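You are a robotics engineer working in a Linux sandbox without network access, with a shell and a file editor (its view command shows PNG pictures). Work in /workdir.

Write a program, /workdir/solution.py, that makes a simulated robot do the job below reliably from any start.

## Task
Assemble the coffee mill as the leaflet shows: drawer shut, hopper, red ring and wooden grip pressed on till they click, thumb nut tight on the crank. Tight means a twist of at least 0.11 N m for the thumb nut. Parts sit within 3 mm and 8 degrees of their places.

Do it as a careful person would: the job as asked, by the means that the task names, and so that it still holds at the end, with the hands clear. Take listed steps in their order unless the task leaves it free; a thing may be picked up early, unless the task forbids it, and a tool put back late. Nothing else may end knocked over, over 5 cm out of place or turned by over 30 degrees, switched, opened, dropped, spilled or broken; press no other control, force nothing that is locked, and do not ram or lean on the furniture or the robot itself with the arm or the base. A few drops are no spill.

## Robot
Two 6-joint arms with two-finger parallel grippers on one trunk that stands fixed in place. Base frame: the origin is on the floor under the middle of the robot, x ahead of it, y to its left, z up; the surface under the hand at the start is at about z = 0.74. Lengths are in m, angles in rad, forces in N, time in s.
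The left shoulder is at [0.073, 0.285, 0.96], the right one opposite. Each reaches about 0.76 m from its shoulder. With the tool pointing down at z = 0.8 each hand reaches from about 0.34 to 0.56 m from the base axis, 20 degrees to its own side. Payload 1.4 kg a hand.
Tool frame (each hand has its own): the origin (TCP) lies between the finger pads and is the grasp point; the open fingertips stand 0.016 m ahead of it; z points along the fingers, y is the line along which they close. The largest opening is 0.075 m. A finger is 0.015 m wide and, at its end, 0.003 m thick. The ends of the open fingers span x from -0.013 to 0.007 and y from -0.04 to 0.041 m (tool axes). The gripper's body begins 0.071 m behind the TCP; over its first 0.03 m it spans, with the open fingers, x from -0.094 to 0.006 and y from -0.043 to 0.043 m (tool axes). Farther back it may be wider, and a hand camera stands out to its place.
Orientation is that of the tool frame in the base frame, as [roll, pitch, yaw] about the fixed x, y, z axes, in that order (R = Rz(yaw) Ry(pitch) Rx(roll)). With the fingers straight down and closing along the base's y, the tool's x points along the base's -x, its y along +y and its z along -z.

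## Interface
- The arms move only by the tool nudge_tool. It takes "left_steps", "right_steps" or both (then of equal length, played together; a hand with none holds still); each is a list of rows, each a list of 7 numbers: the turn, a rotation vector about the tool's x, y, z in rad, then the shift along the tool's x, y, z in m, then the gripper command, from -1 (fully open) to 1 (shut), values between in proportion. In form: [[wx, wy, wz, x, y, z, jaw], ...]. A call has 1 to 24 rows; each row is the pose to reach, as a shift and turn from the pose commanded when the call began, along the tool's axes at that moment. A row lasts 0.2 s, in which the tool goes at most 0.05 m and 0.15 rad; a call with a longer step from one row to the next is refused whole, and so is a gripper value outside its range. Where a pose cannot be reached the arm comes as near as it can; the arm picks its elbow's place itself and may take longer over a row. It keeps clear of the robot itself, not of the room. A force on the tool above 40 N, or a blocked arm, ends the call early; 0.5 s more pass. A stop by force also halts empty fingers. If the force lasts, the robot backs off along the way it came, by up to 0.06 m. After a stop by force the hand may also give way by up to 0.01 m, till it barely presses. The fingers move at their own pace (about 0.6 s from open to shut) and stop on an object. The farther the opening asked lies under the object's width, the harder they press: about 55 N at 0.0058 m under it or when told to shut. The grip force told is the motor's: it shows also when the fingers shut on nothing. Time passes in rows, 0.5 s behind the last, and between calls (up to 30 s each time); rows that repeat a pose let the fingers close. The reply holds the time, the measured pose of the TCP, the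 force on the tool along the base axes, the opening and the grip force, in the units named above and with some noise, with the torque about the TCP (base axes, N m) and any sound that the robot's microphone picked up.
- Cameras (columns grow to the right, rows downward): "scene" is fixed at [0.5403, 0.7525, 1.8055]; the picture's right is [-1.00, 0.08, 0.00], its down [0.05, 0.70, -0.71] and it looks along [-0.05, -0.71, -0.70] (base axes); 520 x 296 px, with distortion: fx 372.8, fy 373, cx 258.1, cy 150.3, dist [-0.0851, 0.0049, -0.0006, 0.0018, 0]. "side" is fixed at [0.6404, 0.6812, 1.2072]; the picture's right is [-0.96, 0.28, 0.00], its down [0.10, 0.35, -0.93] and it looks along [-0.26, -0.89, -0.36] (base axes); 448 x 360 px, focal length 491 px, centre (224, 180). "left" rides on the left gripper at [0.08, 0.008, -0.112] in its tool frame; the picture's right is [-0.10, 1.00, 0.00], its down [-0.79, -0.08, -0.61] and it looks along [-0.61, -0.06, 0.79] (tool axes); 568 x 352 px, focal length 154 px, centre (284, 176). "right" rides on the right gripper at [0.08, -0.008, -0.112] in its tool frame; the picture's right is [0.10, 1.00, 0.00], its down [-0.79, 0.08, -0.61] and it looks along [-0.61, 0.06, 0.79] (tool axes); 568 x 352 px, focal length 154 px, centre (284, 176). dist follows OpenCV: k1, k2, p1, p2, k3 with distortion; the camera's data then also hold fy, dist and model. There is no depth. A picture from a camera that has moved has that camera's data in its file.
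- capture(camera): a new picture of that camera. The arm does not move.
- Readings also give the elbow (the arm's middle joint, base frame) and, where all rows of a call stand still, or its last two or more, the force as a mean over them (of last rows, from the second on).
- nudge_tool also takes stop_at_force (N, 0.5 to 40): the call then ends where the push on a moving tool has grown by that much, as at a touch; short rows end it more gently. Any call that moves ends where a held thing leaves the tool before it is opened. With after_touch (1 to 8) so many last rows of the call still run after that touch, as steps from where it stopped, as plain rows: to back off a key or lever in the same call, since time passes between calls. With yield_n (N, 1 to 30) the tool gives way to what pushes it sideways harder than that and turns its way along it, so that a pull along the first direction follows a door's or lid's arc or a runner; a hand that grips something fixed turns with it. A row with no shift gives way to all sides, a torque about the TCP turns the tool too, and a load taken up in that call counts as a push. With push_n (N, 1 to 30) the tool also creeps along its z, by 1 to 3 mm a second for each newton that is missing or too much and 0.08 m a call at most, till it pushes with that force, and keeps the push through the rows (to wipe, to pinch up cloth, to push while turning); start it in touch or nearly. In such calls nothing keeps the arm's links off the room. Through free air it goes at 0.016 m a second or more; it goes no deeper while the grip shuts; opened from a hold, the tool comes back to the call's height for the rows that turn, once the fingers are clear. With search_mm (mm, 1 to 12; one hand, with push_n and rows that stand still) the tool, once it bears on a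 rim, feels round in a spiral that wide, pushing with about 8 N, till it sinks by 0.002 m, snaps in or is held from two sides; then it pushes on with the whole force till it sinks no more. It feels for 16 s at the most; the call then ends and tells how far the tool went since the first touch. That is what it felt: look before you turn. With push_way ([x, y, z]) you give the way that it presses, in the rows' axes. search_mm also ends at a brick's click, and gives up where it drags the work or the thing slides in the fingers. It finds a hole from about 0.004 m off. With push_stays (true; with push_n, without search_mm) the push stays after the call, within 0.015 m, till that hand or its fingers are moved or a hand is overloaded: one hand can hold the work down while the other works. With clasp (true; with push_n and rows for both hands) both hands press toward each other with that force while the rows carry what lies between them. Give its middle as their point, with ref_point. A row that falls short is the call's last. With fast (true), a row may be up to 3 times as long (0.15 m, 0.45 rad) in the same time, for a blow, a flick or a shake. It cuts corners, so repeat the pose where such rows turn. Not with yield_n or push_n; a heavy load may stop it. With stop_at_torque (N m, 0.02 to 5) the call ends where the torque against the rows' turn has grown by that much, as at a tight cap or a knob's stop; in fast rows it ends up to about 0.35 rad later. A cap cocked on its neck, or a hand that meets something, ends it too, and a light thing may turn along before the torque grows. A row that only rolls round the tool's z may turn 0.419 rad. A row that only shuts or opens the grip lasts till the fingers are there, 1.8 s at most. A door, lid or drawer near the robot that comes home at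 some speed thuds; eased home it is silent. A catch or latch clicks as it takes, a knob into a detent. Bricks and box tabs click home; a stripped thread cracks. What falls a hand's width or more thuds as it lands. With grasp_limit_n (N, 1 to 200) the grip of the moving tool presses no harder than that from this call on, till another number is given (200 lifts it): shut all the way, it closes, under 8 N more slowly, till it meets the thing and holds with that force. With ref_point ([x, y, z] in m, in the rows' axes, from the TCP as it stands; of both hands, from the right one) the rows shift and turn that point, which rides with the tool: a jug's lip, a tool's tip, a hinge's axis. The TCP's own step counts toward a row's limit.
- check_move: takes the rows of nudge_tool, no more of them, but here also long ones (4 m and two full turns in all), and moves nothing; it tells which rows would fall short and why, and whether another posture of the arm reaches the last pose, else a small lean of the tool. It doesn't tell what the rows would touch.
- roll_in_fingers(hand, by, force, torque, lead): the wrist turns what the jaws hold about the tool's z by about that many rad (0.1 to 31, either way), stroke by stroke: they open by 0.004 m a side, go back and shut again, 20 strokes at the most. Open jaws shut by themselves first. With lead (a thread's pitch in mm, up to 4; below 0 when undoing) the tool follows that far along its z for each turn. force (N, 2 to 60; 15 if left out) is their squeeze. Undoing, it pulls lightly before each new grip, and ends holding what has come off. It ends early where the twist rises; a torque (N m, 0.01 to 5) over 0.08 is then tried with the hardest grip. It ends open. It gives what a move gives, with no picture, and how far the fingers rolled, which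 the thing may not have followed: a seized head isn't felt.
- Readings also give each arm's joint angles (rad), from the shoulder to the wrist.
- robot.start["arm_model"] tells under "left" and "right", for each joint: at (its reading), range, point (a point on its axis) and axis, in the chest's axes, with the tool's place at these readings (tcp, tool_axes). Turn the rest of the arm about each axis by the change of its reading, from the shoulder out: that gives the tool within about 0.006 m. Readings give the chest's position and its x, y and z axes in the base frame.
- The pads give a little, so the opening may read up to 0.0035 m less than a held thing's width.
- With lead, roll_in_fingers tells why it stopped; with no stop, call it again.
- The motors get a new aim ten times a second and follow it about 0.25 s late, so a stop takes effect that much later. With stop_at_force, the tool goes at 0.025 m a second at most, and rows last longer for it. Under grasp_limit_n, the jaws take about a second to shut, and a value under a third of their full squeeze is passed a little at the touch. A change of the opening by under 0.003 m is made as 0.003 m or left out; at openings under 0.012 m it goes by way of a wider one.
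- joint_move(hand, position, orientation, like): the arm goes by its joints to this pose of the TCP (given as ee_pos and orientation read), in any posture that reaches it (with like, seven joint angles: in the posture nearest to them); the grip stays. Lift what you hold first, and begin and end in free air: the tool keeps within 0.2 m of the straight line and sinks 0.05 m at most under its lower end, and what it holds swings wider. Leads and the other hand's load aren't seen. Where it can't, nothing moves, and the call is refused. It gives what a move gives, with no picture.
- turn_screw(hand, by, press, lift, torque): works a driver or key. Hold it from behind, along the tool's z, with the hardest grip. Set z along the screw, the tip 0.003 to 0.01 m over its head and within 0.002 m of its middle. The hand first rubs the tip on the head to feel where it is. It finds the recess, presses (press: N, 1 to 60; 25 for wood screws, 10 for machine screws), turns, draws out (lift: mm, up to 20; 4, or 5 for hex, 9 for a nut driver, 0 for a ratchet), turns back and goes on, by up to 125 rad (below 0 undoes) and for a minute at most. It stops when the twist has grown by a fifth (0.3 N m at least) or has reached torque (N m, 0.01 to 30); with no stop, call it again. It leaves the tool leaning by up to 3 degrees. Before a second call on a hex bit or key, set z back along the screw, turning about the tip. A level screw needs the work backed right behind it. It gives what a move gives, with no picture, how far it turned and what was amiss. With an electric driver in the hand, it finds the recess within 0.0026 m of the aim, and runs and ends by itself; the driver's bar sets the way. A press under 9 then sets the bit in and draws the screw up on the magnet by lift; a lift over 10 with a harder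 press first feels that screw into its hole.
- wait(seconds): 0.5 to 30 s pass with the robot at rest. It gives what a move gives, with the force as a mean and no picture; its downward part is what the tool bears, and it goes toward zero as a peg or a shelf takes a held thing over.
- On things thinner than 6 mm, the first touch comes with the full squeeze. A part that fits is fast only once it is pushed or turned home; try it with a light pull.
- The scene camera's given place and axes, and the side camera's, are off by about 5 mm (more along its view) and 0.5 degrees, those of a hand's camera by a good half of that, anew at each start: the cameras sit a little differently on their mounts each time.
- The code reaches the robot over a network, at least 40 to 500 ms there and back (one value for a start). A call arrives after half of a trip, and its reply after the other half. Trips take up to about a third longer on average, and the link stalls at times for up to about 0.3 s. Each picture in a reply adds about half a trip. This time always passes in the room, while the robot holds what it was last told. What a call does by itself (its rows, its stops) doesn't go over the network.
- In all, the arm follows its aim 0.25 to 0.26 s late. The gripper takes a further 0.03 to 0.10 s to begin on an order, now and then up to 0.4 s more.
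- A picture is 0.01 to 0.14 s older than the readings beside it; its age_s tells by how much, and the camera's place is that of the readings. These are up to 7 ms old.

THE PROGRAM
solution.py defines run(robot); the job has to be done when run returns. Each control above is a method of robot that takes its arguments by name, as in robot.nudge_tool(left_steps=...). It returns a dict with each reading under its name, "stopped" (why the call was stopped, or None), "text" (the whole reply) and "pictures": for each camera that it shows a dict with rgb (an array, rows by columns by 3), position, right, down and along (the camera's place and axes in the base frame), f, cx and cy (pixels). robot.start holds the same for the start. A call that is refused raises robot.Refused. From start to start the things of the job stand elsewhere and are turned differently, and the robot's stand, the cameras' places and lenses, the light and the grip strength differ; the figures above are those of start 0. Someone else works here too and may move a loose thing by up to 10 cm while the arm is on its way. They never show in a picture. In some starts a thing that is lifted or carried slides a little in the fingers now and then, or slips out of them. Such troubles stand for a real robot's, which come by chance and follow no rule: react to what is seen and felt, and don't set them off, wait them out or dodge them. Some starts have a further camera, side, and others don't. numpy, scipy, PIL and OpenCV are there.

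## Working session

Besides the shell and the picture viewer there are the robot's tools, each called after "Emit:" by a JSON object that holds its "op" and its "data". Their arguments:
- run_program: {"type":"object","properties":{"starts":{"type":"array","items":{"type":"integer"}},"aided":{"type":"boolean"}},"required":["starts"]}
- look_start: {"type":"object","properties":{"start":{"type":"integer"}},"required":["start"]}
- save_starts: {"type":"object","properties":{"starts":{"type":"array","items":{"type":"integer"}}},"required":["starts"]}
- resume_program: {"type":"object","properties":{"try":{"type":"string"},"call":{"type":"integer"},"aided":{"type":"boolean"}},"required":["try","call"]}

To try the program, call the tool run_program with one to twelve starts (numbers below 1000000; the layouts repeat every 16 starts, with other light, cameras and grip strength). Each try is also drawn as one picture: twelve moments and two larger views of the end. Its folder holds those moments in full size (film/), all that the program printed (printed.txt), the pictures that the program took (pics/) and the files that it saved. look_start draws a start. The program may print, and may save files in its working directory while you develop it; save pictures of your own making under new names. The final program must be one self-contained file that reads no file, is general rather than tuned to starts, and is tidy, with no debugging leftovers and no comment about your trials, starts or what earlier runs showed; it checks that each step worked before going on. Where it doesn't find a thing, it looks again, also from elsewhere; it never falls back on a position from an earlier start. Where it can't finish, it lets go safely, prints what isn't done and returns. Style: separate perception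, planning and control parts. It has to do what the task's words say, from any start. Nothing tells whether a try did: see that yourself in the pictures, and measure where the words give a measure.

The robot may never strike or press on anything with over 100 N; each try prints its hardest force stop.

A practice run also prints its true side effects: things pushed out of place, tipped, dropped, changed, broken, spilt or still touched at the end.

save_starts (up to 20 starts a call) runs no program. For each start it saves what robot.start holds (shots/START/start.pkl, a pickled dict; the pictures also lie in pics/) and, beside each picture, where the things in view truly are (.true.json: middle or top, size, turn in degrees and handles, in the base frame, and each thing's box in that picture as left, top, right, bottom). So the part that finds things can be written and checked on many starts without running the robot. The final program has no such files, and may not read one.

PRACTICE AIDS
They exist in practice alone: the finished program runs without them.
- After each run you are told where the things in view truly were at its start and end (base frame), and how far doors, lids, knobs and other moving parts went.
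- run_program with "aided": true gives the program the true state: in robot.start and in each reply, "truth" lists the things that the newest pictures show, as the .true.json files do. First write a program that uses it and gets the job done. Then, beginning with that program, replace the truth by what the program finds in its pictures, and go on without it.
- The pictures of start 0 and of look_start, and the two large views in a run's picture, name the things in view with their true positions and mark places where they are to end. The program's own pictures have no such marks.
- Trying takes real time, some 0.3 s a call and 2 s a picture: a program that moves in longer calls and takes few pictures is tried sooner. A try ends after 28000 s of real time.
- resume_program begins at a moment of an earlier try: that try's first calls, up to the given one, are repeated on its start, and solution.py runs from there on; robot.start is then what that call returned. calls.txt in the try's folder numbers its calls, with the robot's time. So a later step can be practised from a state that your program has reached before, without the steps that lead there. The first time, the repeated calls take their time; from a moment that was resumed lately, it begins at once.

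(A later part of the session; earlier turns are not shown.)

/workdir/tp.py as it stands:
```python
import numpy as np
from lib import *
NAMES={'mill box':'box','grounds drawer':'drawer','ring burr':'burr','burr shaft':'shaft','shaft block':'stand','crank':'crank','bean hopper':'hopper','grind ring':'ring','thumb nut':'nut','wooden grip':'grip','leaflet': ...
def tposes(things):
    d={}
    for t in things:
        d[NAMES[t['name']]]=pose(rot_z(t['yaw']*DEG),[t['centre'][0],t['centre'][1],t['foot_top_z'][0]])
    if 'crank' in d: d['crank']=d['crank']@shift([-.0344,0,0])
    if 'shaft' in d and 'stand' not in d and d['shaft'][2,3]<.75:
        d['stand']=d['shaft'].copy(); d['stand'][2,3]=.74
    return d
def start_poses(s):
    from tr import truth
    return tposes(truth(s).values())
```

```bash
cd /workdir && cat src/f_control.py src/g_handling.py
```

```text
# ======================================================================================
# Control
# ======================================================================================

STIFFNESS = np.array([80.0, 80, 80, 10, 10, 10])
FRICTION_LAG = np.array([0.005, 0.015, 0.008, 0.009, 0.007, 0.006])
SHAKE = FRICTION_LAG * [1, 1, -1, -1, -1, 1]
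ROW_SHIFT, ROW_TURN, ROWS_PER_CALL = 0.048, 0.145, 24
FULL_SQUEEZE = 200


class Arm:
    """Drives one arm by joint vectors. The joints are springs with dry friction."""

    def __init__(self, robot, world, hand):
        self.robot, self.world, self.hand = robot, world, hand
        self.aim = self.q
        self.droop = np.zeros(6)
        self.jaw, self.squeeze, self.load = -1.0, FULL_SQUEEZE, 0.0
        self.heard = ""

    @property
    def q(self):
        return self.world.links[self.hand].q

    @property
    def tool(self):
        return self.world.tool(self.hand)

    @property
    def opening(self):
        return self.world.opening[self.hand]

    def joints_for(self, T):
        return self.world.joints_for(self.hand, T)

    def rows_between(self, start, end, pace):
        step = difference(forward(self.hand, end), forward(self.hand, start))
        if norm(step[:3]) < pace * ROW_SHIFT and norm(step[3:]) < pace * ROW_TURN:
            return [end]
        return self.rows_between(start, (start + end) / 2, pace) + self.rows_between((start + end) / 2, end, pace)

    def play(self, aims, fast=False):
        """Commands these joint vectors, one to a row."""
        aims = [self.aim, *within_limits(np.array(aims), 0.06)]
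        aims = [q for pair in zip(aims, aims[1:]) for q in self.rows_between(*pair, 3 if fast else 1)]
        for batch in batches(aims, ROWS_PER_CALL):
            steps = inv(forward(self.hand, self.aim)) @ forward(self.hand, batch)
            rows = np.c_[rot_log(steps[:, :3, :3]), steps[:, :3, 3], np.full(len(batch), self.jaw)].round(9)
            reply = self.robot.nudge_tool(**{self.hand + "_steps": rows.tolist()}, fast=fast, grasp_limit_n=self.squeeze)
            self.world.take_readings(reply)
            self.heard += reply["text"]
            self.aim = batch[-1]
            if reply["stopped"] or "out of reach" in reply["text"]:
                self.aim = self.q
                raise Setback("the %s arm stopped: %s" % (self.hand, reply["stopped"] or "out of reach"))

    def set_jaw(self, width, squeeze=FULL_SQUEEZE):
        self.jaw, self.squeeze = 1 - 2 * min(width / FULL_OPENING, 1), squeeze

    def open_to(self, width):
        self.set_jaw(width)
        self.play([self.aim] * 2)

    def strain(self, q, force):
        """How far the aims have to lie beyond the joints for the tool to push with this force."""
        work = forward(self.hand, q[..., None, :] + 1e-6 * np.eye(7, 6, -1))[..., :3, 3] @ force
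        return (work[..., 1:] - work[..., :1]) * 1e6 / STIFFNESS

    def aims_for(self, q):
        return q + self.droop + self.strain(q, self.load * UP)

    def follow(self, waypoints, step):
        ends = [self.q, *waypoints]
        self.play(self.aims_for(np.vstack([joint_line(self.hand, a, b, step) for a, b in zip(ends, ends[1:])] + ends[-1:])))

    def leading_aims(self, tools, force=0 * UP):
        """Aims that take the tool through these poses: each is ahead of its joint by the lag of friction."""
        q, leads = self.joints_for(np.array(tools)), [0]
        for step in np.diff(np.vstack([self.q, q]), axis=0):
            leads.append(np.clip(leads[-1] + 2 * step, -0.8 * FRICTION_LAG, 0.8 * FRICTION_LAG))
        return self.aims_for(q) + leads[1:] + self.strain(q, force)

    def slide(self, T, step=8 * MM):
        """Moves the tool along a straight line."""
        way = difference(T, self.tool)
        parts = np.linspace(0, 1, int(max(norm(way[:3]), 0.1 * norm(way[3:])) / step) + 2)[1:]
        self.play(self.leading_aims([twisted(self.tool, part * way) for part in parts]))

    def push(self, q, force):
        """Builds up a force on what the tool touches with the joints at q."""
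        self.play(np.linspace(self.aim, self.aims_for(q) + self.strain(q, force), 5)[1:])

    def bear(self, load):
        """Takes up a weight, or gives it over, without moving."""
        self.load = load
        self.push(self.q, 0 * UP)

    def settle(self, T, tolerance, tries=4):
        """Shakes the joints out of their friction till the tool rests at T; tells how far off it is."""
        q = self.joints_for(T)
        for _ in range(tries):
            if self.miss(T) < tolerance:
                break
            fading = np.r_[np.linspace(1.6, 0.5, 14) * (-1) ** np.arange(14), 0]
            self.play(self.aims_for(q) + fading[:, None] * SHAKE)
            self.droop = np.clip(self.droop + 0.6 * (q - self.q), -0.03, 0.03)
        return self.miss(T)

    def compliance(self, way):
        """How far the tool gives way in this direction for each newton."""
        return way @ (jacobian(self.hand, self.q) @ self.strain(self.q, way))[:3]

    def miss(self, T):
        return norm(difference(T, self.tool) * [1, 1, 0.7, 0.05, 0.05, 0.05])

# ======================================================================================
# Control: handling things
# ======================================================================================

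Hold = namedtuple("Hold", "name arm grasp")
SURVEY = np.array([(-0.35, 0.1, 1.5, 1.0, 1.8, -0.4), (0.2, 0.25, 1.35, 0.9, 1.2, 0.5),
                   (0.6, -0.1, 1.8, 0.85, 1.57, 0), (0.85, 0.15, 1.55, 1.3, 1.57, -0.3)])
WIGGLE_PERIODS, WIGGLE_PHASES = np.array([6, 6, 5, 9, 11, 12]), np.array([np.pi / 2, 0, 0, 0, 0, 0])


class Handler:
    """Finds things, picks them up, brings them into line and lets them go."""

    def __init__(self, robot):
        self.world = World(robot.start)
        self.lookout, self.planner = Lookout(robot, self.world), Planner(self.world)
        self.arms = {hand: Arm(robot, self.world, hand) for hand in HANDS}
        self.first_views = [View(name, picture, robot.start) for name, picture in robot.start["pictures"].items()]
        self.held = None

    def look(self, *cameras):
        known = set(self.world.known)
        views = self.lookout.look(*cameras)
        if known - self.world.known:
            raise Setback("not where it was: " + ", ".join(sorted(known - self.world.known)))
        return views

    def travel(self, arm, q):
        load = self.held.name if self.held and self.held.arm is arm else None
        arm.follow(self.planner.path(arm.hand, q, load), (22 if load else 36) * MM)

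    def park(self, arm):
        if np.abs(arm.q - REST).max() > 0.1:
            self.travel(arm, REST)

    def free_arms(self):
        return [arm for arm in self.arms.values() if not self.held or self.held.arm is not arm]

    def survey(self):
        """Pictures of the whole table from all sides."""
        lookout, views = self.lookout, []
        for arm in self.arms.values():
            self.park(arm)
        for arm in self.free_arms():
            arm.set_jaw(FULL_OPENING)
            for k in np.flatnonzero(self.planner.clearance(arm.hand, SURVEY, FULL_OPENING) >= TRAVEL_GAP):
                self.travel(arm, SURVEY[k])
                views += lookout.shoot(arm.hand, *([] if k % 3 else ["scene"]))
            self.park(arm)
        return sorted(lookout.shoot(*lookout.fixed_cameras, *HANDS) + views, key=lambda view: view.camera != "scene")

    def take_stock(self):
        self.lookout.take_stock(self.survey() + self.first_views)

    def find_missing(self):
        """Looks from where the hands are, then from near where the thing last was, then all over the table."""
        world, lookout, views = self.world, self.lookout, []
        for source in (lambda: lookout.shoot(*lookout.fixed_cameras, *HANDS), self.peer, self.survey):
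            if world.missing():
                views += source()
                lookout.review(views)
                lookout.locate(views)

    def peer(self):
        name, views = self.world.missing()[0], []
        spot = np.r_[self.world.pose(name)[:2, 3], TABLE_Z + 20 * MM]
        anywhere_near = [(Shape(drum(170, (0, 130), TABLE)), shift(spot))]
        for arm in self.free_arms():
            with contextlib.suppress(NoWay):
                self.travel(arm, self.planner.viewpoint(arm.hand, spot, [], 0.9, keep_clear=anywhere_near))
                views += self.lookout.shoot(arm.hand)
                self.park(arm)
        return views + self.lookout.shoot(*self.lookout.fixed_cameras)

    def recover(self):
        """After a setback: hands up and out of touch, a dropped part written off, missing things found."""
        world = self.world
        if self.held:
            name, arm, grasp = self.held
            arm.bear(arm.load)
            if arm.opening < max(grasp.width / 4, 1.2 * MM):
                world.put(name, world.pose(name), np.ones(6))
                world.forget(name)
                self.held, arm.load = None, 0.0
        for arm in self.arms.values():
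            if np.abs(arm.q - REST).max() > 0.1:
                if arm in self.free_arms() and arm.jaw > 0.99:
                    arm.open_to(arm.opening + 20 * MM)
                self.rise(arm)
        for arm in self.free_arms():
            if arm.jaw > -1:
                arm.open_to(FULL_OPENING)

    def rise(self, arm):
        heights = np.arange(0, 0.111, 0.01)
        tools = raised(arm.tool, heights)
        usable = (joint_room(arm.joints_for(tools)) > LEAST_ROOM) & (tools[:, 2, 3] < TABLE_Z + 0.28)
        arm.slide(tools[np.cumprod(usable[1:]).sum()])

    def tool_for(self, T):
        """The tool pose that brings the held thing to T."""
        return T @ inv(self.world.pose(self.held.name)) @ self.held.arm.tool

    def pick(self, name, plan):
        world, arm, grasp = self.world, self.arms[plan.hand], plan.grasp
        self.park(self.arms[OTHER[arm.hand]])
        if self.held:
            return
        place = world.pose(name)
        arm.open_to(grasp.opening)
        self.travel(arm, arm.joints_for(raised(place @ grasp.approach, LIFT)))
        for height, tolerance, tries in ((LIFT, 2 * MM, 1), (0, MM, 4)):
            world.loosen(name, spread(1, 0, 0, 0.5))
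            self.look(arm.hand)
            if norm(difference(world.pose(name) @ grasp.approach, place @ grasp.approach)[:3]) > 12 * MM:
                raise Setback("the %s has moved" % name)
            arm.settle(raised(world.pose(name) @ grasp.approach, height), tolerance, tries)
            if height:
                arm.slide(raised(world.pose(name) @ grasp.approach, 3 * MM))
        arm.open_to(0)
        if not max(grasp.width - 4.5 * MM, 0.8 * MM) < arm.opening < grasp.width + 4 * MM:
            world.loosen(name, spread(4, 0, 0, 8))
            raise Setback("the fingers didn't get the %s" % name)
        world.put(name, world.pose(name) @ grasp.approach @ inv(grasp.tool), spread(1.3, 1, 1, 3), world.tools[arm.hand])
        self.held, top = Hold(name, arm, grasp), raised(arm.tool, LIFT)
        arm.bear(sum(WEIGHT[part] for part in world.group(name)))
        arm.slide(top)
        arm.settle(top, 3 * MM, 2)
        self.check_hold()

    def check_hold(self, *more_cameras):
        name, arm, grasp = self.held
        if arm.opening < max(grasp.width / 4, 0.8 * MM):
            raise Setback("the %s has slipped out" % name)
        self.world.loosen(name, spread(0.3, 0.3, 0.3, 0.3))
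        return self.look(arm.hand, *more_cameras)

    def carry(self, T):
        self.travel(self.held.arm, self.held.arm.joints_for(self.tool_for(T)))

    def set_down(self, goal):
        name, arm, _ = self.held
        self.carry(raised(goal, LIFT))
        self.check_hold()
        arm.settle(self.tool_for(raised(goal, LIFT)), 3 * MM, 2)
        arm.slide(self.tool_for(raised(goal, 6 * MM)))
        arm.slide(self.tool_for(raised(goal, -2 * MM)), 2 * MM)
        arm.bear(0)
        step = difference(self.world.pose(name), goal) * [1, 1, 0, 0, 0, 1]
        self.release(twisted(goal, step), spread(2, 0.1, 0.02, 2))
        self.look(arm.hand)

    def release(self, place, sigma, on=None, rise=LIFT):
        name, arm, grasp = self.held
        self.world.put(name, place, sigma, self.world.things.get(on))
        self.held = None
        arm.open_to(grasp.opening)
        arm.slide(raised(arm.tool, rise))

    def move(self, name, plan):
        if not np.isfinite(plan.cost):
            raise NoWay("the %s is out of reach" % name)
        self.pick(name, plan)
        self.set_down(plan.goal)

    def fetch(self, name, goals, rise, touching=(), hands=HANDS):
        """Takes the part so that it can be fitted at one of the goals, by way of the table if need be; tells which."""
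        world, planner = self.world, self.planner
        for _ in range(4):
            costs = planner.fitting_costs(name, goals, rise, touching, hands)
            plan = planner.transfer(name, goals, costs)
            if plan.cost > (20 if name == "shaft" else 1.5):
                detour = planner.stopover(name, costs, [(BOX_ROOM, world.pose("box"))])
                if not detour.cost + 0.5 >= plan.cost or np.isinf(plan.cost):
                    self.move(name, detour)
                    continue
            self.pick(name, plan)
            return np.abs(goals - plan.goal).sum((1, 2)).argmin()
        raise NoWay("no grasp by which the %s can be fitted" % name)

    def watch(self, point, names, places):
        """Brings the free hand's camera to see `point` from the side, clear of the held part's coming places."""
        world, arm = self.world, self.held.arm
        other, sight = self.arms[OTHER[arm.hand]], point - world.cameras[arm.hand].pose[:3, 3]
        taken = [piece for T in places for piece in world.arm_shapes(arm.hand, arm.joints_for(self.tool_for(T)), 0.05)]
        other.set_jaw(FULL_OPENING)
        with contextlib.suppress(NoWay):
            self.travel(other, self.planner.viewpoint(other.hand, point, names, 0.3, np.arctan2(*sight[1::-1]), taken))

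    def align(self, target, tolerance, *more_cameras):
        """Looks and corrects till the held part is at target()."""
        arm = self.held.arm
        for _ in range(4):
            views = self.check_hold(*more_cameras)
            if arm.miss(self.tool_for(target())) < 1.3 * tolerance:
                break
            arm.settle(self.tool_for(target()), tolerance, 5)
        return views

    def insert(self, place, end, force, swing, pivot=(0, 0, 0)):
        """Moves the held part along place(distance to go) as far as `end`; tells what is left to go.

        Where it sticks, it is pushed with `force` and wiggled about the pivot by growing multiples of `swing`.
        """
        name, arm, _ = self.held
        way, pivot = unit(place(0)[:3, 3] - place(10 * MM)[:3, 3]), shift(pivot)
        rows, effort = np.arange(1, ROWS_PER_CALL + 1)[:, None], 0
        wiggle = np.sin(2 * np.pi * rows / WIGGLE_PERIODS + WIGGLE_PHASES) * np.abs(np.sin(np.pi * rows / len(rows))) ** 0.5

        def to_go():
            return (place(0)[:3, 3] - self.world.pose(name)[:3, 3]) @ way

        for _ in range(30):
            left = to_go()
            if left < end + (2 * MM if effort > 1 else 0) or effort > 4:
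                break
            if effort:
                poses = [place(left) @ twisted(pivot, step) @ inv(pivot) for step in effort * wiggle * swing]
                q = arm.joints_for(self.tool_for(np.array(poses)))
                arm.play(arm.aims_for(q) + arm.strain(q, force))
            else:
                distances = np.linspace(left, max(left - 12 * MM, end - 3 * MM), 9)[1:]
                arm.play(arm.leading_aims([self.tool_for(place(distance)) for distance in distances]))
            effort = effort + 1 if left - to_go() < (2 if effort else 6) * MM else 0
        return to_go()

    def press(self):
        """Presses the held part down, harder and harder, till it clicks; tells whether it did."""
        arm = self.held.arm
        q = arm.q
        for force in (4, 8, 12, 16, 20, 24, 28, 32, 36):
            if "snap" not in arm.heard:
                arm.push(q, -force * UP)
        arm.push(q, -2 * UP)
        return "snap" in arm.heard
```

```bash
cd /workdir && cat src/h_assembly.py
```

```text
# ======================================================================================
# Assembly
# ======================================================================================

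# Where a part ends on its base (mm), the turns (degrees) in which it fits, the heights above
# its seat (mm) at which it is brought into line, and whether it is pressed on till it clicks.
Seat = namedtuple("Seat", "base point turns stops clicks")
SEATS = {
    "burr": Seat("box", (0, 0, 84.4), ALONG_X, (17,), False),
    "shaft": Seat("box", (0, 0, 58), ALL_ROUND[::2], (54, 32), False),
    "hopper": Seat("box", (0, 0, 84.4), ALONG_X, (108, 60), True),
    "ring": Seat("shaft", (0, 0, 88), ALL_ROUND, (42,), True),
    "crank": Seat("shaft", (0, 0, 101.5), ALONG_X + ALONG_Y, (27,), False),
    "nut": Seat("shaft", (0, 0, 111.5), ALL_ROUND, (16.5,), False),
    "grip": Seat("crank", (CRANK_LENGTH, 0, 10.1), ALL_ROUND, (19,), True),
}
DRAWER_HOME, DRAWER_KNOB = np.array([0, -20.5, 9.8]) * MM, np.array([0, -65, 30]) * MM
THREAD_START, THREAD_PITCH, STROKE = 5.5 * MM, 0.8 * MM, 210 * DEG
SNUG, TIGHT, CRANK_PLAY = 0.07, 0.2, 14 * DEG


class Wrench:
    """One hand turns about the shaft from above. The other lies in the crank's way and feels the twist."""

    def __init__(self, handler, arm, backstop):
        self.handler, self.world, self.arm = handler, handler.world, arm
        self.other, self.backstop = handler.arms[OTHER[arm.hand]], backstop
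        self.first = bearing(arm.hand, self.axis(0)) + STROKE / 2
        self.heading, self.height = self.first, 0.0
        self.unloaded = None

    def axis(self, height):
        """The point of the shaft's axis that far above the nut's seat."""
        return apply(self.world.pose("shaft"), np.array(SEATS["nut"].point) * MM) + height * UP

    def tools(self, headings):
        return pose(tool_axes(headings, 0.0), self.axis(self.height + 19 * MM))

    def block(self):
        self.other.slide(self.backstop)
        self.other.settle(self.backstop, 0.8 * MM)
        self.unloaded = self.other.tool[:3, 3]

    def unblock(self):
        self.other.slide(raised(self.backstop, LIFT))

    def twist(self):
        """The clockwise twist on the crank (N m), from how far it pushes the soft arm aside."""
        way = np.cross(unit((self.unloaded - self.axis(0)) * [1, 1, 0]), UP)
        return (self.other.tool[:3, 3] - self.unloaded) @ way / self.other.compliance(way) * CRANK_LENGTH * MM

    def turn_to(self, heading, force=0.0):
        arm, fast = self.arm, abs(heading - self.heading) > 3
        headings = np.linspace(self.heading, heading, int(abs(heading - self.heading) / (0.31 if fast else 0.1)) + 3)
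        self.heading = heading
        arm.play([arm.aim, *arm.leading_aims(self.tools(headings[1:]), -force * UP)], fast)

    def regrip(self, heading, tolerance=1.2 * MM):
        self.arm.set_jaw(36 * MM)
        self.turn_to(heading)
        self.arm.settle(self.tools(heading), tolerance, 2)

    def run_down(self):
        """Long strokes with fingers that slip when the nut is snug."""
        for stroke in range(22):
            self.arm.set_jaw(0, 8 if stroke < 2 else 16)
            self.turn_to(self.first - STROKE, 1.5 if stroke == 0 else 0)
            snug = stroke > 1 and self.twist() > SNUG
            self.height = max(self.height - THREAD_PITCH * STROKE / (2 * np.pi), 0)
            self.regrip(self.first, 2.5 * MM)
            if snug:
                return
        raise Setback("the nut doesn't come to a seat")

    def tighten(self):
        """Short turns with the full grip."""
        self.arm.open_to(0)
        for _ in range(100):
            if self.heading < self.first - STROKE + 7 * DEG:
                self.regrip(self.first)
                self.arm.open_to(0)
            self.turn_to(self.heading - 6 * DEG)
            if self.twist() > TIGHT:
                self.turn_to(self.heading + 6 * DEG)
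                self.arm.open_to(44 * MM)
                return
        raise Setback("the nut doesn't get tight")

    def find_crank(self):
        """The crank's direction, wherever it has been turned to."""
        world, lookout = self.world, self.handler.lookout
        hub = apply(world.pose("shaft"), np.array(SEATS["crank"].point) * MM)
        world.forget("crank")
        views = lookout.look(*HANDS)
        place = lookout.finder.swung("crank", views, pose(rot_z(np.arange(0, 360, 5) * DEG), hub))
        world.put("crank", place, spread(0.5, 0.5, 0.7, 4), world.things["box"])
        world.follow(views)
        return yaw_of(world.pose("crank"))

    def centre_crank(self):
        """Tightening leaves the square askew in the crank's hole. Turns it back by the ring, which is fast on the shaft."""
        arm, middle = self.arm, self.first - STROKE / 2
        crank = self.find_crank()
        self.regrip(middle + wrap(crank - CRANK_PLAY / 2 - middle - 20 * DEG, np.pi) + 20 * DEG)
        arm.open_to(46 * MM)
        self.height = -21 * MM
        arm.slide(self.tools(self.heading))
        arm.settle(self.tools(self.heading), MM)
        self.unblock()
        arm.open_to(0)
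        self.turn_to(self.heading - 45 * DEG)
        self.block()
        start = yaw_of(arm.tool) - self.find_crank()
        for _ in range(12):
            self.turn_to(self.heading + 4 * DEG)
            if wrap(yaw_of(arm.tool) - self.find_crank() - start) > CRANK_PLAY - 2 * DEG or self.twist() < -2 * TIGHT:
                break
        self.turn_to(self.heading - 8 * DEG)
        self.unblock()
        arm.open_to(46 * MM)
        self.height = 0.0
        arm.slide(self.tools(self.heading))

    def point_crank(self, direction):
        """Turns shaft and crank clockwise by the nut."""
        for _ in range(4):
            turn = (self.find_crank() - direction + 4 * DEG) % (2 * np.pi) - 4 * DEG
            if turn < 4 * DEG:
                break
            self.regrip(self.first)
            self.arm.set_jaw(0, 16)
            self.turn_to(self.first - min(turn, 170 * DEG))
            self.arm.open_to(44 * MM)
        self.arm.slide(raised(self.arm.tool, LIFT))


class Assembly:
    """The steps of the leaflet. Each checks its result, and can be begun again after a setback."""

    def __init__(self, handler):
        self.handler, self.world, self.planner = handler, handler.world, handler.planner
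        self.site = None

    def steps(self):
        fits = {name: functools.partial(self.fit, name) for name in SEATS}
        return {"box": self.stand_box, "drawer": self.fit_drawer, **fits, "nut": self.fit_nut}

    def stand_box(self):
        """Stands the box where both hands reach over it."""
        for _ in range(8):
            if self.site is not None and norm(difference(self.world.pose("box"), self.site) * [1, 1, 1, 0, 0, 0.1]) < 0.025:
                return
            plan, in_way = self.planner.site()
            if in_way and not self.world.holder("box"):
                name = self.handler.held.name if self.handler.held else in_way[0]
                self.handler.move(name, self.planner.stopover(name, None, [(room, plan.goal) for room in rooms_against(name)]))
            else:
                self.free_hands_for("box")
                self.handler.move("box", plan)
                self.site = plan.goal
        raise Setback("no room for the box")

    def free_hands_for(self, name):
        held = self.handler.held
        if held and held.name != name:
            self.handler.move(held.name, self.planner.stopover(held.name))

    def offset(self, name, base, point):
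        """Where a part is from a point of its base, along the base's axes."""
        return (inv(self.world.pose(base)) @ self.world.pose(name))[:3, 3] - point

    def fit_drawer(self):
        if "drawer" not in self.world.group("box"):
            self.stand_box()
            self.start_drawer()
        self.shut_drawer()

    def start_drawer(self):
        handler, world = self.handler, self.world

        def place(out, above=0.0):
            nose_down = rot_x(-0.015 if out > 85 * MM else 0)
            return world.pose("box") @ pose(nose_down, DRAWER_HOME + [0, -out, above])

        handler.fetch("drawer", (world.pose("box") @ DRAWER_MOUTH)[None], LIFT)
        arm = handler.held.arm
        handler.carry(place(114 * MM, 15 * MM))
        handler.align(lambda: place(109 * MM, 6 * MM), 3 * MM)
        handler.align(lambda: place(98.5 * MM, 5 * MM), MM)
        arm.slide(handler.tool_for(place(95.5 * MM, -MM)), 2 * MM)
        force, swing = world.pose("box")[:3, 1] - UP, np.array([2 * MM, 0, 0, 0, 0.03, 0.01])
        if handler.insert(place, 46 * MM, force, swing, (0, 59 * MM, 0)) > 55 * MM:
            arm.slide(handler.tool_for(place(112 * MM, 2 * MM)), 3 * MM)
            raise Setback("the drawer sticks")
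        arm.bear(0)
        handler.release(world.pose("drawer"), spread(1.5, 3, 3, 2), "box")

    def shut_drawer(self):
        handler, world = self.handler, self.world
        hand, R = self.planner.poke(world.pose("box"), apply(world.pose("box"), DRAWER_HOME + DRAWER_KNOB))
        arm = handler.arms[hand]

        def at_knob(out, above=0.0):
            return pose(R, apply(world.pose("box"), DRAWER_HOME + DRAWER_KNOB + [0, -out, above]))

        handler.park(handler.arms[OTHER[hand]])
        arm.open_to(0)
        for force in (4, 7, 10):
            before = 14 * MM - self.offset("drawer", "box", DRAWER_HOME)[1]
            handler.travel(arm, arm.joints_for(at_knob(before, 45 * MM)))
            arm.slide(at_knob(before))
            arm.settle(at_knob(before), 1.5 * MM)
            arm.slide(at_knob(8 * MM), 4 * MM)
            arm.slide(at_knob(0), MM)
            arm.push(arm.joints_for(at_knob(0)), force * world.pose("box")[:3, 1])
            pushed = world.pose("box") @ shift((inv(world.pose("box")) @ arm.tool)[1, 3] * np.eye(3)[1])
            arm.slide(at_knob(25 * MM, 5 * MM))
            arm.slide(at_knob(25 * MM, 50 * MM))
            world.loosen("box", spread(1.5, 0, 0, 1))
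            world.put("drawer", pushed @ shift([0, -DRAWER_KNOB[1], DRAWER_HOME[2]]), spread(1.5, 0.5, 0.5, 0.5),
                      world.things["box"])
            handler.look(*HANDS)
            if self.offset("drawer", "box", DRAWER_HOME)[1] > -1.5 * MM:
                return
        raise Setback("the drawer isn't shut")

    def seat_poses(self, name):
        seat = SEATS[name]
        return pose(rot_z(np.array(seat.turns) * DEG), np.array(seat.point) * MM)

    def fit(self, name):
        handler, world, seat = self.handler, self.world, SEATS[name]
        mill, stops = [part for part in world.group("box") if part != name], np.array(seat.stops) * MM
        if name == "burr":
            self.stand_box()
        choices = self.seat_poses(name)
        home = choices[handler.fetch(name, world.pose(seat.base) @ choices, stops[0] + 14 * MM, mill)]
        arm = handler.held.arm

        def place(height):
            T = world.pose(seat.base) @ raised(home, height)
            if name == "hopper" and height > 20 * MM:
                T[:2, 3] = apply(world.pose("shaft"), [0, 0, 0.12])[:2]
            return T

        handler.carry(place(stops[0] + 14 * MM))
        meeting = apply(place(stops[-1]), [0, 0, 30 * MM if name in ("hopper", "shaft") else 0])
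        handler.watch(meeting, [name, *mill], [place(height) for height in (0, 0.05, 0.1)])
        for height in stops[:-1]:
            handler.align(functools.partial(place, height), 2 * MM, OTHER[arm.hand])
            arm.slide(handler.tool_for(place(stops[-1] + 2 * MM)), 5 * MM)
        handler.align(functools.partial(place, stops[-1]), 0.6 * MM, OTHER[arm.hand])
        arm.heard = ""
        swing = np.array([2.5 * MM, 2.5 * MM, 0, 0, 0, 0.18 if name == "crank" else 0.025])
        left = handler.insert(place, (1.5 if seat.clicks else 0.5) * MM, -1.5 * UP, swing)
        if left > (5 if seat.clicks else 2.5) * MM:
            arm.slide(handler.tool_for(place(stops[0])), 4 * MM)
            raise Setback("the %s sticks %.0f mm above its seat" % (name, left / MM))
        if seat.clicks and not handler.press():
            print("No click was heard from the %s." % name)
        arm.bear(0)
        turned = difference(world.pose(name), place(0)) * [0, 0, 0, 0, 0, 1]
        handler.release(twisted(place(0), turned), spread(0.5, 0.7, 5 if name == "crank" else 0.7, 2), "box", 50 * MM)
        self.check_seated(name)

    def check_seated(self, name):
        world = self.world
        world.loosen("box", spread(0.5, 0, 0, 0.3))
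        self.handler.look(*HANDS)
        if self.handler.lookout.matches.get(name, 1) < 0.3:
            world.put(name, world.pose(name), np.ones(6))
            world.forget(name)
            raise Setback("the %s isn't on its seat" % name)

    def fit_nut(self):
        handler, world, seat = self.handler, self.world, SEATS["nut"]
        hub = apply(world.pose("shaft"), np.array(SEATS["crank"].point) * MM)
        hand = next((hand for hand in HANDS[::-1] if np.isfinite(self.planner.backstop(OTHER[hand], hub)[0])
                     and self.planner.reaches_over(hand, hub + 55 * MM * UP)), None)
        if not hand:
            raise NoWay("the nut's place is out of reach")
        handler.fetch("nut", world.pose("shaft") @ self.seat_poses("nut"), 28 * MM, world.group("box"), [hand])
        arm, other = handler.arms[hand], handler.arms[OTHER[hand]]
        wrench = Wrench(handler, arm, self.planner.backstop(other.hand, hub)[1])

        def place(height):
            T = shift(wrench.axis(height))
            return T @ pose(rot_z(wrench.first + np.pi - yaw_of(handler.tool_for(T))))

        handler.park(arm)
        other.open_to(4 * MM)
        handler.travel(other, other.joints_for(raised(wrench.backstop, LIFT)))
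        other.settle(raised(wrench.backstop, LIFT), 2 * MM, 1)
        handler.look(other.hand)
        wrench.block()
        handler.carry(place(28 * MM))
        handler.align(functools.partial(place, seat.stops[0] * MM), 0.6 * MM, other.hand)
        swing = np.array([1.5 * MM, 1.5 * MM, 0, 0, 0, 0])
        if handler.insert(place, THREAD_START + 0.5 * MM, -UP, swing) > THREAD_START + 2.5 * MM:
            raise Setback("the nut doesn't go over the shaft's end")
        world.put("nut", world.pose("nut"), spread(0.3, 0.6, 0.3, 1), world.things["box"])
        handler.held, arm.load, wrench.height = None, 0.0, THREAD_START
        wrench.run_down()
        wrench.tighten()
        world.put("nut", shift(wrench.axis(0)), spread(0.4, 1.5, 0.5, 1), world.things["box"])
        wrench.centre_crank()
        wrench.point_crank(yaw_of(world.pose("box")))
        self.check_seated("nut")


ATTEMPTS = 8


def attempt(handler, name, step, troubles):
    """Tries one step till it has worked; tells whether it has."""
    for count in range(ATTEMPTS):
        try:
            if count:
                handler.recover()
            handler.find_missing()
            if not handler.world.known >= {name, "box"}:
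                raise Setback("not found: " + ", ".join(handler.world.missing()))
            step()
            return True
        except troubles as trouble:
            print("Setback with the %s: %s" % (name, trouble))
    return False


def let_go(handler, troubles):
    """Sets down what is held and takes the hands away."""
    for count in range(3):
        with contextlib.suppress(*troubles):
            if count or handler.held:
                handler.recover()
            if handler.held:
                handler.move(handler.held.name, handler.planner.stopover(handler.held.name))
            for arm in handler.arms.values():
                handler.park(arm)
            return


def run(robot):
    troubles = (Setback, robot.Refused)
    handler = Handler(robot)
    to_do = Assembly(handler).steps()
    handler.take_stock()
    for name, step in list(to_do.items()):
        if not attempt(handler, name, step, troubles):
            break
        del to_do[name]
    let_go(handler, troubles)
    print("Not done: " + ", ".join(to_do) if to_do else "The mill is assembled.")
```

```bash
cd /workdir && cat exp/dbg.py lg2.py o.sh build.sh sub.py; ls runs | tail -20
```

```text
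# ---------------------------------------------------------------- development shim
import pickle, builtins, time, traceback, copy
np.set_printoptions(precision=1, suppress=True, linewidth=200)
NAMES={'mill box':'box','grounds drawer':'drawer','ring burr':'burr','burr shaft':'shaft','shaft block':'stand','crank':'crank','bean hopper':'hopper','grind ring':'ring','thumb nut':'nut','wooden grip':'grip','leaflet':'leaflet'}
PER={'stand':90,'hopper':180,'burr':180,'ring':1,'nut':1,'grip':1,'shaft':90}
_out=[]
def say(*a):
    if not _out: _out.append(open('out.txt','w'))
    builtins.print('%3d'%len(Spy.log),*a,file=_out[0],flush=True)
def print(*a): say('PRINT',*a)
def extra_text(r):
    return ' / '.join(l for l in r['text'].split('\n') if not l.startswith(('time','left_','right_','chest','taken','left joints allow','right joints allow')))
class Abort(BaseException): pass
class Spy:
    t0=None; limit=1300
    log=[]; truth={}; world=None; handler=None
    def __init__(s,robot):
        Spy.t0=time.time()
        try:
            import signal
            def stop(*a): raise Abort('alarm')
            signal.signal(signal.SIGALRM,stop); signal.alarm(3900)
        except Exception as e: say('no alarm',e)
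        s.robot=robot; s.start=robot.start; s.Refused=robot.Refused; s.note(robot.start)
    def note(s,r):
        for t in r.get('truth') or []: Spy.truth[NAMES.get(t['name'],t['name'])]=t
    def __getattr__(s,name):
        def call(**k):
            if len(Spy.log)>Spy.limit or time.time()-Spy.t0>3600: raise Abort('budget')
            r=getattr(s.robot,name)(**k); s.note(r)
            e={a:b for a,b in r.items() if a!='pictures'}
            e['pictures']={c:{**p,'rgb':cv2.imencode('.png',p['rgb'])[1]} for c,p in (r.get('pictures') or {}).items()}
            Spy.log.append(dict(call=name,args=k,reply=e,world=snapshot() if name=='capture' else None))
            if extra_text(r): say('   >>',extra_text(r)[:300])
            return r
        return call
    def dump(s):
        say('wall %.0f cpu %.0f'%(time.time()-Spy.t0,time.process_time()))
        w=Spy.world
        pickle.dump(dict(start=dict(s.start),log=Spy.log,table=np.packbits(w.table),fix=[b.pose for b in w.fixtures],marks=MARKS),open('log.pkl','wb'))
MARKS={}
def snapshot():
    w=Spy.world
    return None if w is None else dict(frames=[(None if f.parent is None else w.frames.index(f.parent),f.value) for f in w.frames],cov=w.cov.copy(),known=set(w.known),q={h:w.links[h].q for h in HANDS},opening=dict(w.opening))
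def versus(name):
    world=Spy.world
    if name not in Spy.truth: return name
    t=Spy.truth[name]; T=world.pose(name); c=apply(T,SHAPES[name].corners); c=(c.min(0)+c.max(0))/2 if lean_of(T)>.5 else apply(T,SHAPES[name].middle)
    return '%s e-t %s yaw %.0f tilt %.0f/%s foot %.0f'%(name,(c-t['centre'])*1e3,wrap(yaw_of(T)-t['yaw']*DEG,PER.get(name,360)*DEG)/DEG,lean_of(T)/DEG,t['tilt'],(t['foot_top_z'][0]-TABLE_Z)*1e3)
def describe(name,p):
    T=p.goal@p.grasp.tool
    return f"{name} {p.hand} cost {p.cost:.1f} tilt {np.degrees(np.arctan2(-T[2,0],-T[2,2])):.0f} width {p.grasp.width*1e3:.0f} from {Spy.world.pose(name)[:2,3]*1e3} goal {p.goal[:3,3]*1e3} yaw {np.degrees(yaw_of(p.goal)):.0f}"
def hook(cls,method,before=None,after=None):
    f=getattr(cls,method)
    def g(s,*a,**k):
        if before: before(s,*a)
        r=f(s,*a,**k)
        if after: after(s,r,*a)
        return r
    setattr(cls,method,g)
def tru():
    t=Spy.truth
    if 'nut' not in t or 'shaft' not in t: return ''
    return 'nutz %.0f c %.0f s-c %.0f n-s %.0f tilt %s box %s %s'%(t['nut']['foot_top_z'][0]*1e3-740,t['crank']['yaw'],wrap(t['shaft']['yaw']-t['crank']['yaw'],90),wrap(t['nut']['yaw']-t['shaft']['yaw'],360),t['crank']['tilt'],t['box']['centre'][:2],t['box']['yaw'])
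def verdict():
    t=Spy.truth
    if len(t)<9: return ''
    b=t['box']; R=rot_z(b['yaw']*DEG); o=[]
    for n in ('drawer','burr','shaft','hopper','ring','crank','nut','grip'):
        p=(np.array(t[n]['centre'])-b['centre'])@R*1e3
        o.append('%s %.0f,%.0f,%.0f/%.0f/%s'%(n[:2],p[0],p[1],t[n]['foot_top_z'][0]*1e3-740,wrap(t[n]['yaw']-b['yaw'],PER.get(n,360)),t[n]['tilt']))
    return ' '.join(o)
def _init(s,r,*a): Spy.world=s.world; Spy.handler=s
hook(Handler,'__init__',after=_init)
def _look(s,r,*c):
    bad=' '.join('%s %.2f'%(k,v) for k,v in s.matches.items() if v<.55)
    if bad: say('  look',*c,bad)
hook(Lookout,'look',after=_look)
hook(Lookout,'try_find',after=lambda s,r,n,v,lean: say('  find',n,'lean %.0f'%(lean/DEG),'%.2f'%r,len(v),versus(n)) if len(Spy.log)>45 or r<.7 else None)
hook(Lookout,'take_stock',after=lambda s,r,v: say('STOCK missing',s.world.missing(),len(s.world.fixtures),'box yaw',versus('box')))
hook(Handler,'pick',before=lambda s,n,p: say('PICK',describe(n,p)),after=lambda s,r,n,p: say('  lifted w %.1f'%(s.held.arm.opening*1e3),versus(n)))
hook(Handler,'align',after=lambda s,r,target,*a: say('  aligned',difference(s.world.pose(s.held.name),target())[:3]*1e3,versus(s.held.name),versus('box')[:26]))
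hook(Handler,'insert',after=lambda s,r,*a: say('  inserted left %.1f'%(r*1e3),versus(s.held.name)))
hook(Handler,'press',after=lambda s,r: say('  pressed',r,versus(s.held.name)))
hook(Assembly,'check_seated',after=lambda s,r,n: say('SEATED',versus(n),'match %.2f'%s.handler.lookout.matches.get(n,-1),s.offset(n,'box',0)*1e3))
hook(Assembly,'shut_drawer',after=lambda s,r: say('SHUT',versus('drawer'),s.offset('drawer','box',DRAWER_HOME)*1e3))
hook(Wrench,'twist',after=lambda s,r: say('    twist %.3f Mz %.2f'%(r,s.world.readings[s.arm.hand+'_wrist_torque'][2]),tru()))
hook(Wrench,'find_crank',after=lambda s,r: say('    crank %.1f'%(r/DEG),tru()))
for m in ('run_down','tighten','centre_crank','point_crank'): hook(Wrench,m,after=lambda s,r,*a,m=m: say(' ',m,s.arm.hand,tru()))
_attempt=attempt
def attempt(handler,name,step,troubles):
    MARKS[name]=dict(snapshot(),call=len(Spy.log),arms={h:(a.aim,a.droop,a.jaw) for h,a in handler.arms.items()})
    if name==STOP_AT: raise Abort('stop at')
    return _attempt(handler,name,step,troubles)
STOP_AT=None
_run=run
def run(robot):
    spy=Spy(robot)
    try: _run(spy)
    except BaseException: say(traceback.format_exc())
    say('VERDICT',verdict()); spy.dump()
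import pickle,cv2,numpy as np
from tp import *
from mont import mont
np.set_printoptions(precision=2,suppress=True,linewidth=200)
def load(run):
    import glob
    d=pickle.load(open(glob.glob(f'runs/{run}/log.pkl')[0],'rb')); return d
def picture(d,i):
    (c,p),=d['log'][i]['reply']['pictures'].items()
    return c,{**p,'rgb':cv2.imdecode(p['rgb'],1)}
def view(d,i): return View(*picture(d,i),([d['start']]+[l['reply'] for l in d['log'][:i] if l['call']!='capture'])[-1])
def caps(d): return [i for i,l in enumerate(d['log']) if l['call']=='capture']
def world_at(d,i):
    w=World(d['start']); s=d['log'][i]['world']
    for f,(p,v) in zip(w.frames,s['frames']): f.parent=None if p is None else w.frames[p]; f.value=v
    n=len(s['cov']); w.cov[:n,:n]=s['cov']; w.known=set(s['known']); w.opening=dict(s['opening'])
    for h in HANDS: w.links[h].q=s['q'][h]
    return w
def crop(v,w,centre,half=45,scale=4,draw=False,gamma=.6):
    v.pose=w.cameras[v.camera].pose
    c=v.project(np.array([centre]))[0]
    up=v.project(np.array([centre])+[0,0,.01])[0]-c; a=np.degrees(np.arctan2(up[0],-up[1]))
    M=cv2.getRotationMatrix2D(tuple(map(float,c)),float(a),scale); M[:,2]+=half*scale-c
    im=cv2.warpAffine((255*(v.image[...,::-1]/255)**gamma).astype(np.uint8),M,(int(2*half*scale),)*2,flags=cv2.INTER_CUBIC)
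    if draw:
        bodies=w.thing_bodies()+w.robot_bodies(v.camera)
        line=outline(v,bodies,[k for k,b in enumerate(bodies) if b.frame])
        if len(line.pixels):
          off,cl=find_edges(v,line,np.full(len(line.pixels),2.5)); f=lambda p:tuple((M[:,:2]@p+M[:,2]).round().astype(int))
          for p,n,o,c in zip(line.pixels,line.normals,off,cl):
            if draw>1 and c>.15: cv2.line(im,f(p),f(p+n*o*3),(0,0,255))
            cv2.circle(im,f(p),1 if scale>3 else 0,(0,255,0) if c>.15 else (255,0,0),-1)
    return im
def truth_at(d,i):
    t={}
    for l in [dict(reply=d['start'])]+d['log'][:i+1]: t.update({NAMES[x['name']]:x for x in l['reply'].get('truth') or []})
    return t
def strip(run,calls,name,half=45,scale=3,draw=0,out='v/a.png',cols=4,point=None):
    d=load(run) if isinstance(run,str) else run; ims=[];lab=[]
    for i in calls:
        if d['log'][i]['call']!='capture': continue
        w=world_at(d,i); v=view(d,i); t=truth_at(d,i)
        c=point if point is not None else t[name]['centre'] if name in t else apply(w.pose(name),SHAPES[name].middle)
        ims.append(crop(v,w,np.array(c),half,scale,draw)); lab.append('%d %s'%(i+1,v.camera))
    mont(ims,out,cols,labels=lab)
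#!/bin/bash
# o.sh RUNGLOB [from-call] [to-call]: compact out.txt ; X=regex to drop
for d in runs/$1; do echo "== $d"; grep -v '^    [a-z~^]\|^  File\|Traceback' $d/out.txt | grep -v "${X:-^$}" | awk -v a=${2:-0} -v b=${3:-99999} '($1+0>=a && $1+0<=b) || $1+0==0' | sed 's/  */ /g; s/ e-t / /g; s/\[ /[/g; s/ \]/]/g; s/PRINT //; s/Setback with/!!/' | uniq | cut -c1-${W:-150}; done
#!/bin/bash
# usage: build.sh [extra files...]  -> solution.py (and lib.py without the extras)
cat src/[a-z]_*.py > lib.py
cat lib.py "$@" > solution.py
def sub(path, old, new, count=1):
    s=open(path).read(); assert old in s, (path, old); open(path,'w').write(s.replace(old,new,count))
def between(path, start, end, new):
    s=open(path).read(); a=s.index(start); b=s.index(end,a) if end else len(s); open(path,'w').write(s[:a]+new+s[b:])
017_start10
018_start10
019_start16
019_start17
019_start18
019_start19
019_start20
019_start21
019_start22
019_start23
019_start24
019_start25
019_start26
019_start27
020_start0
020_start10
020_start2
020_start3
020_start4
020_start7
```

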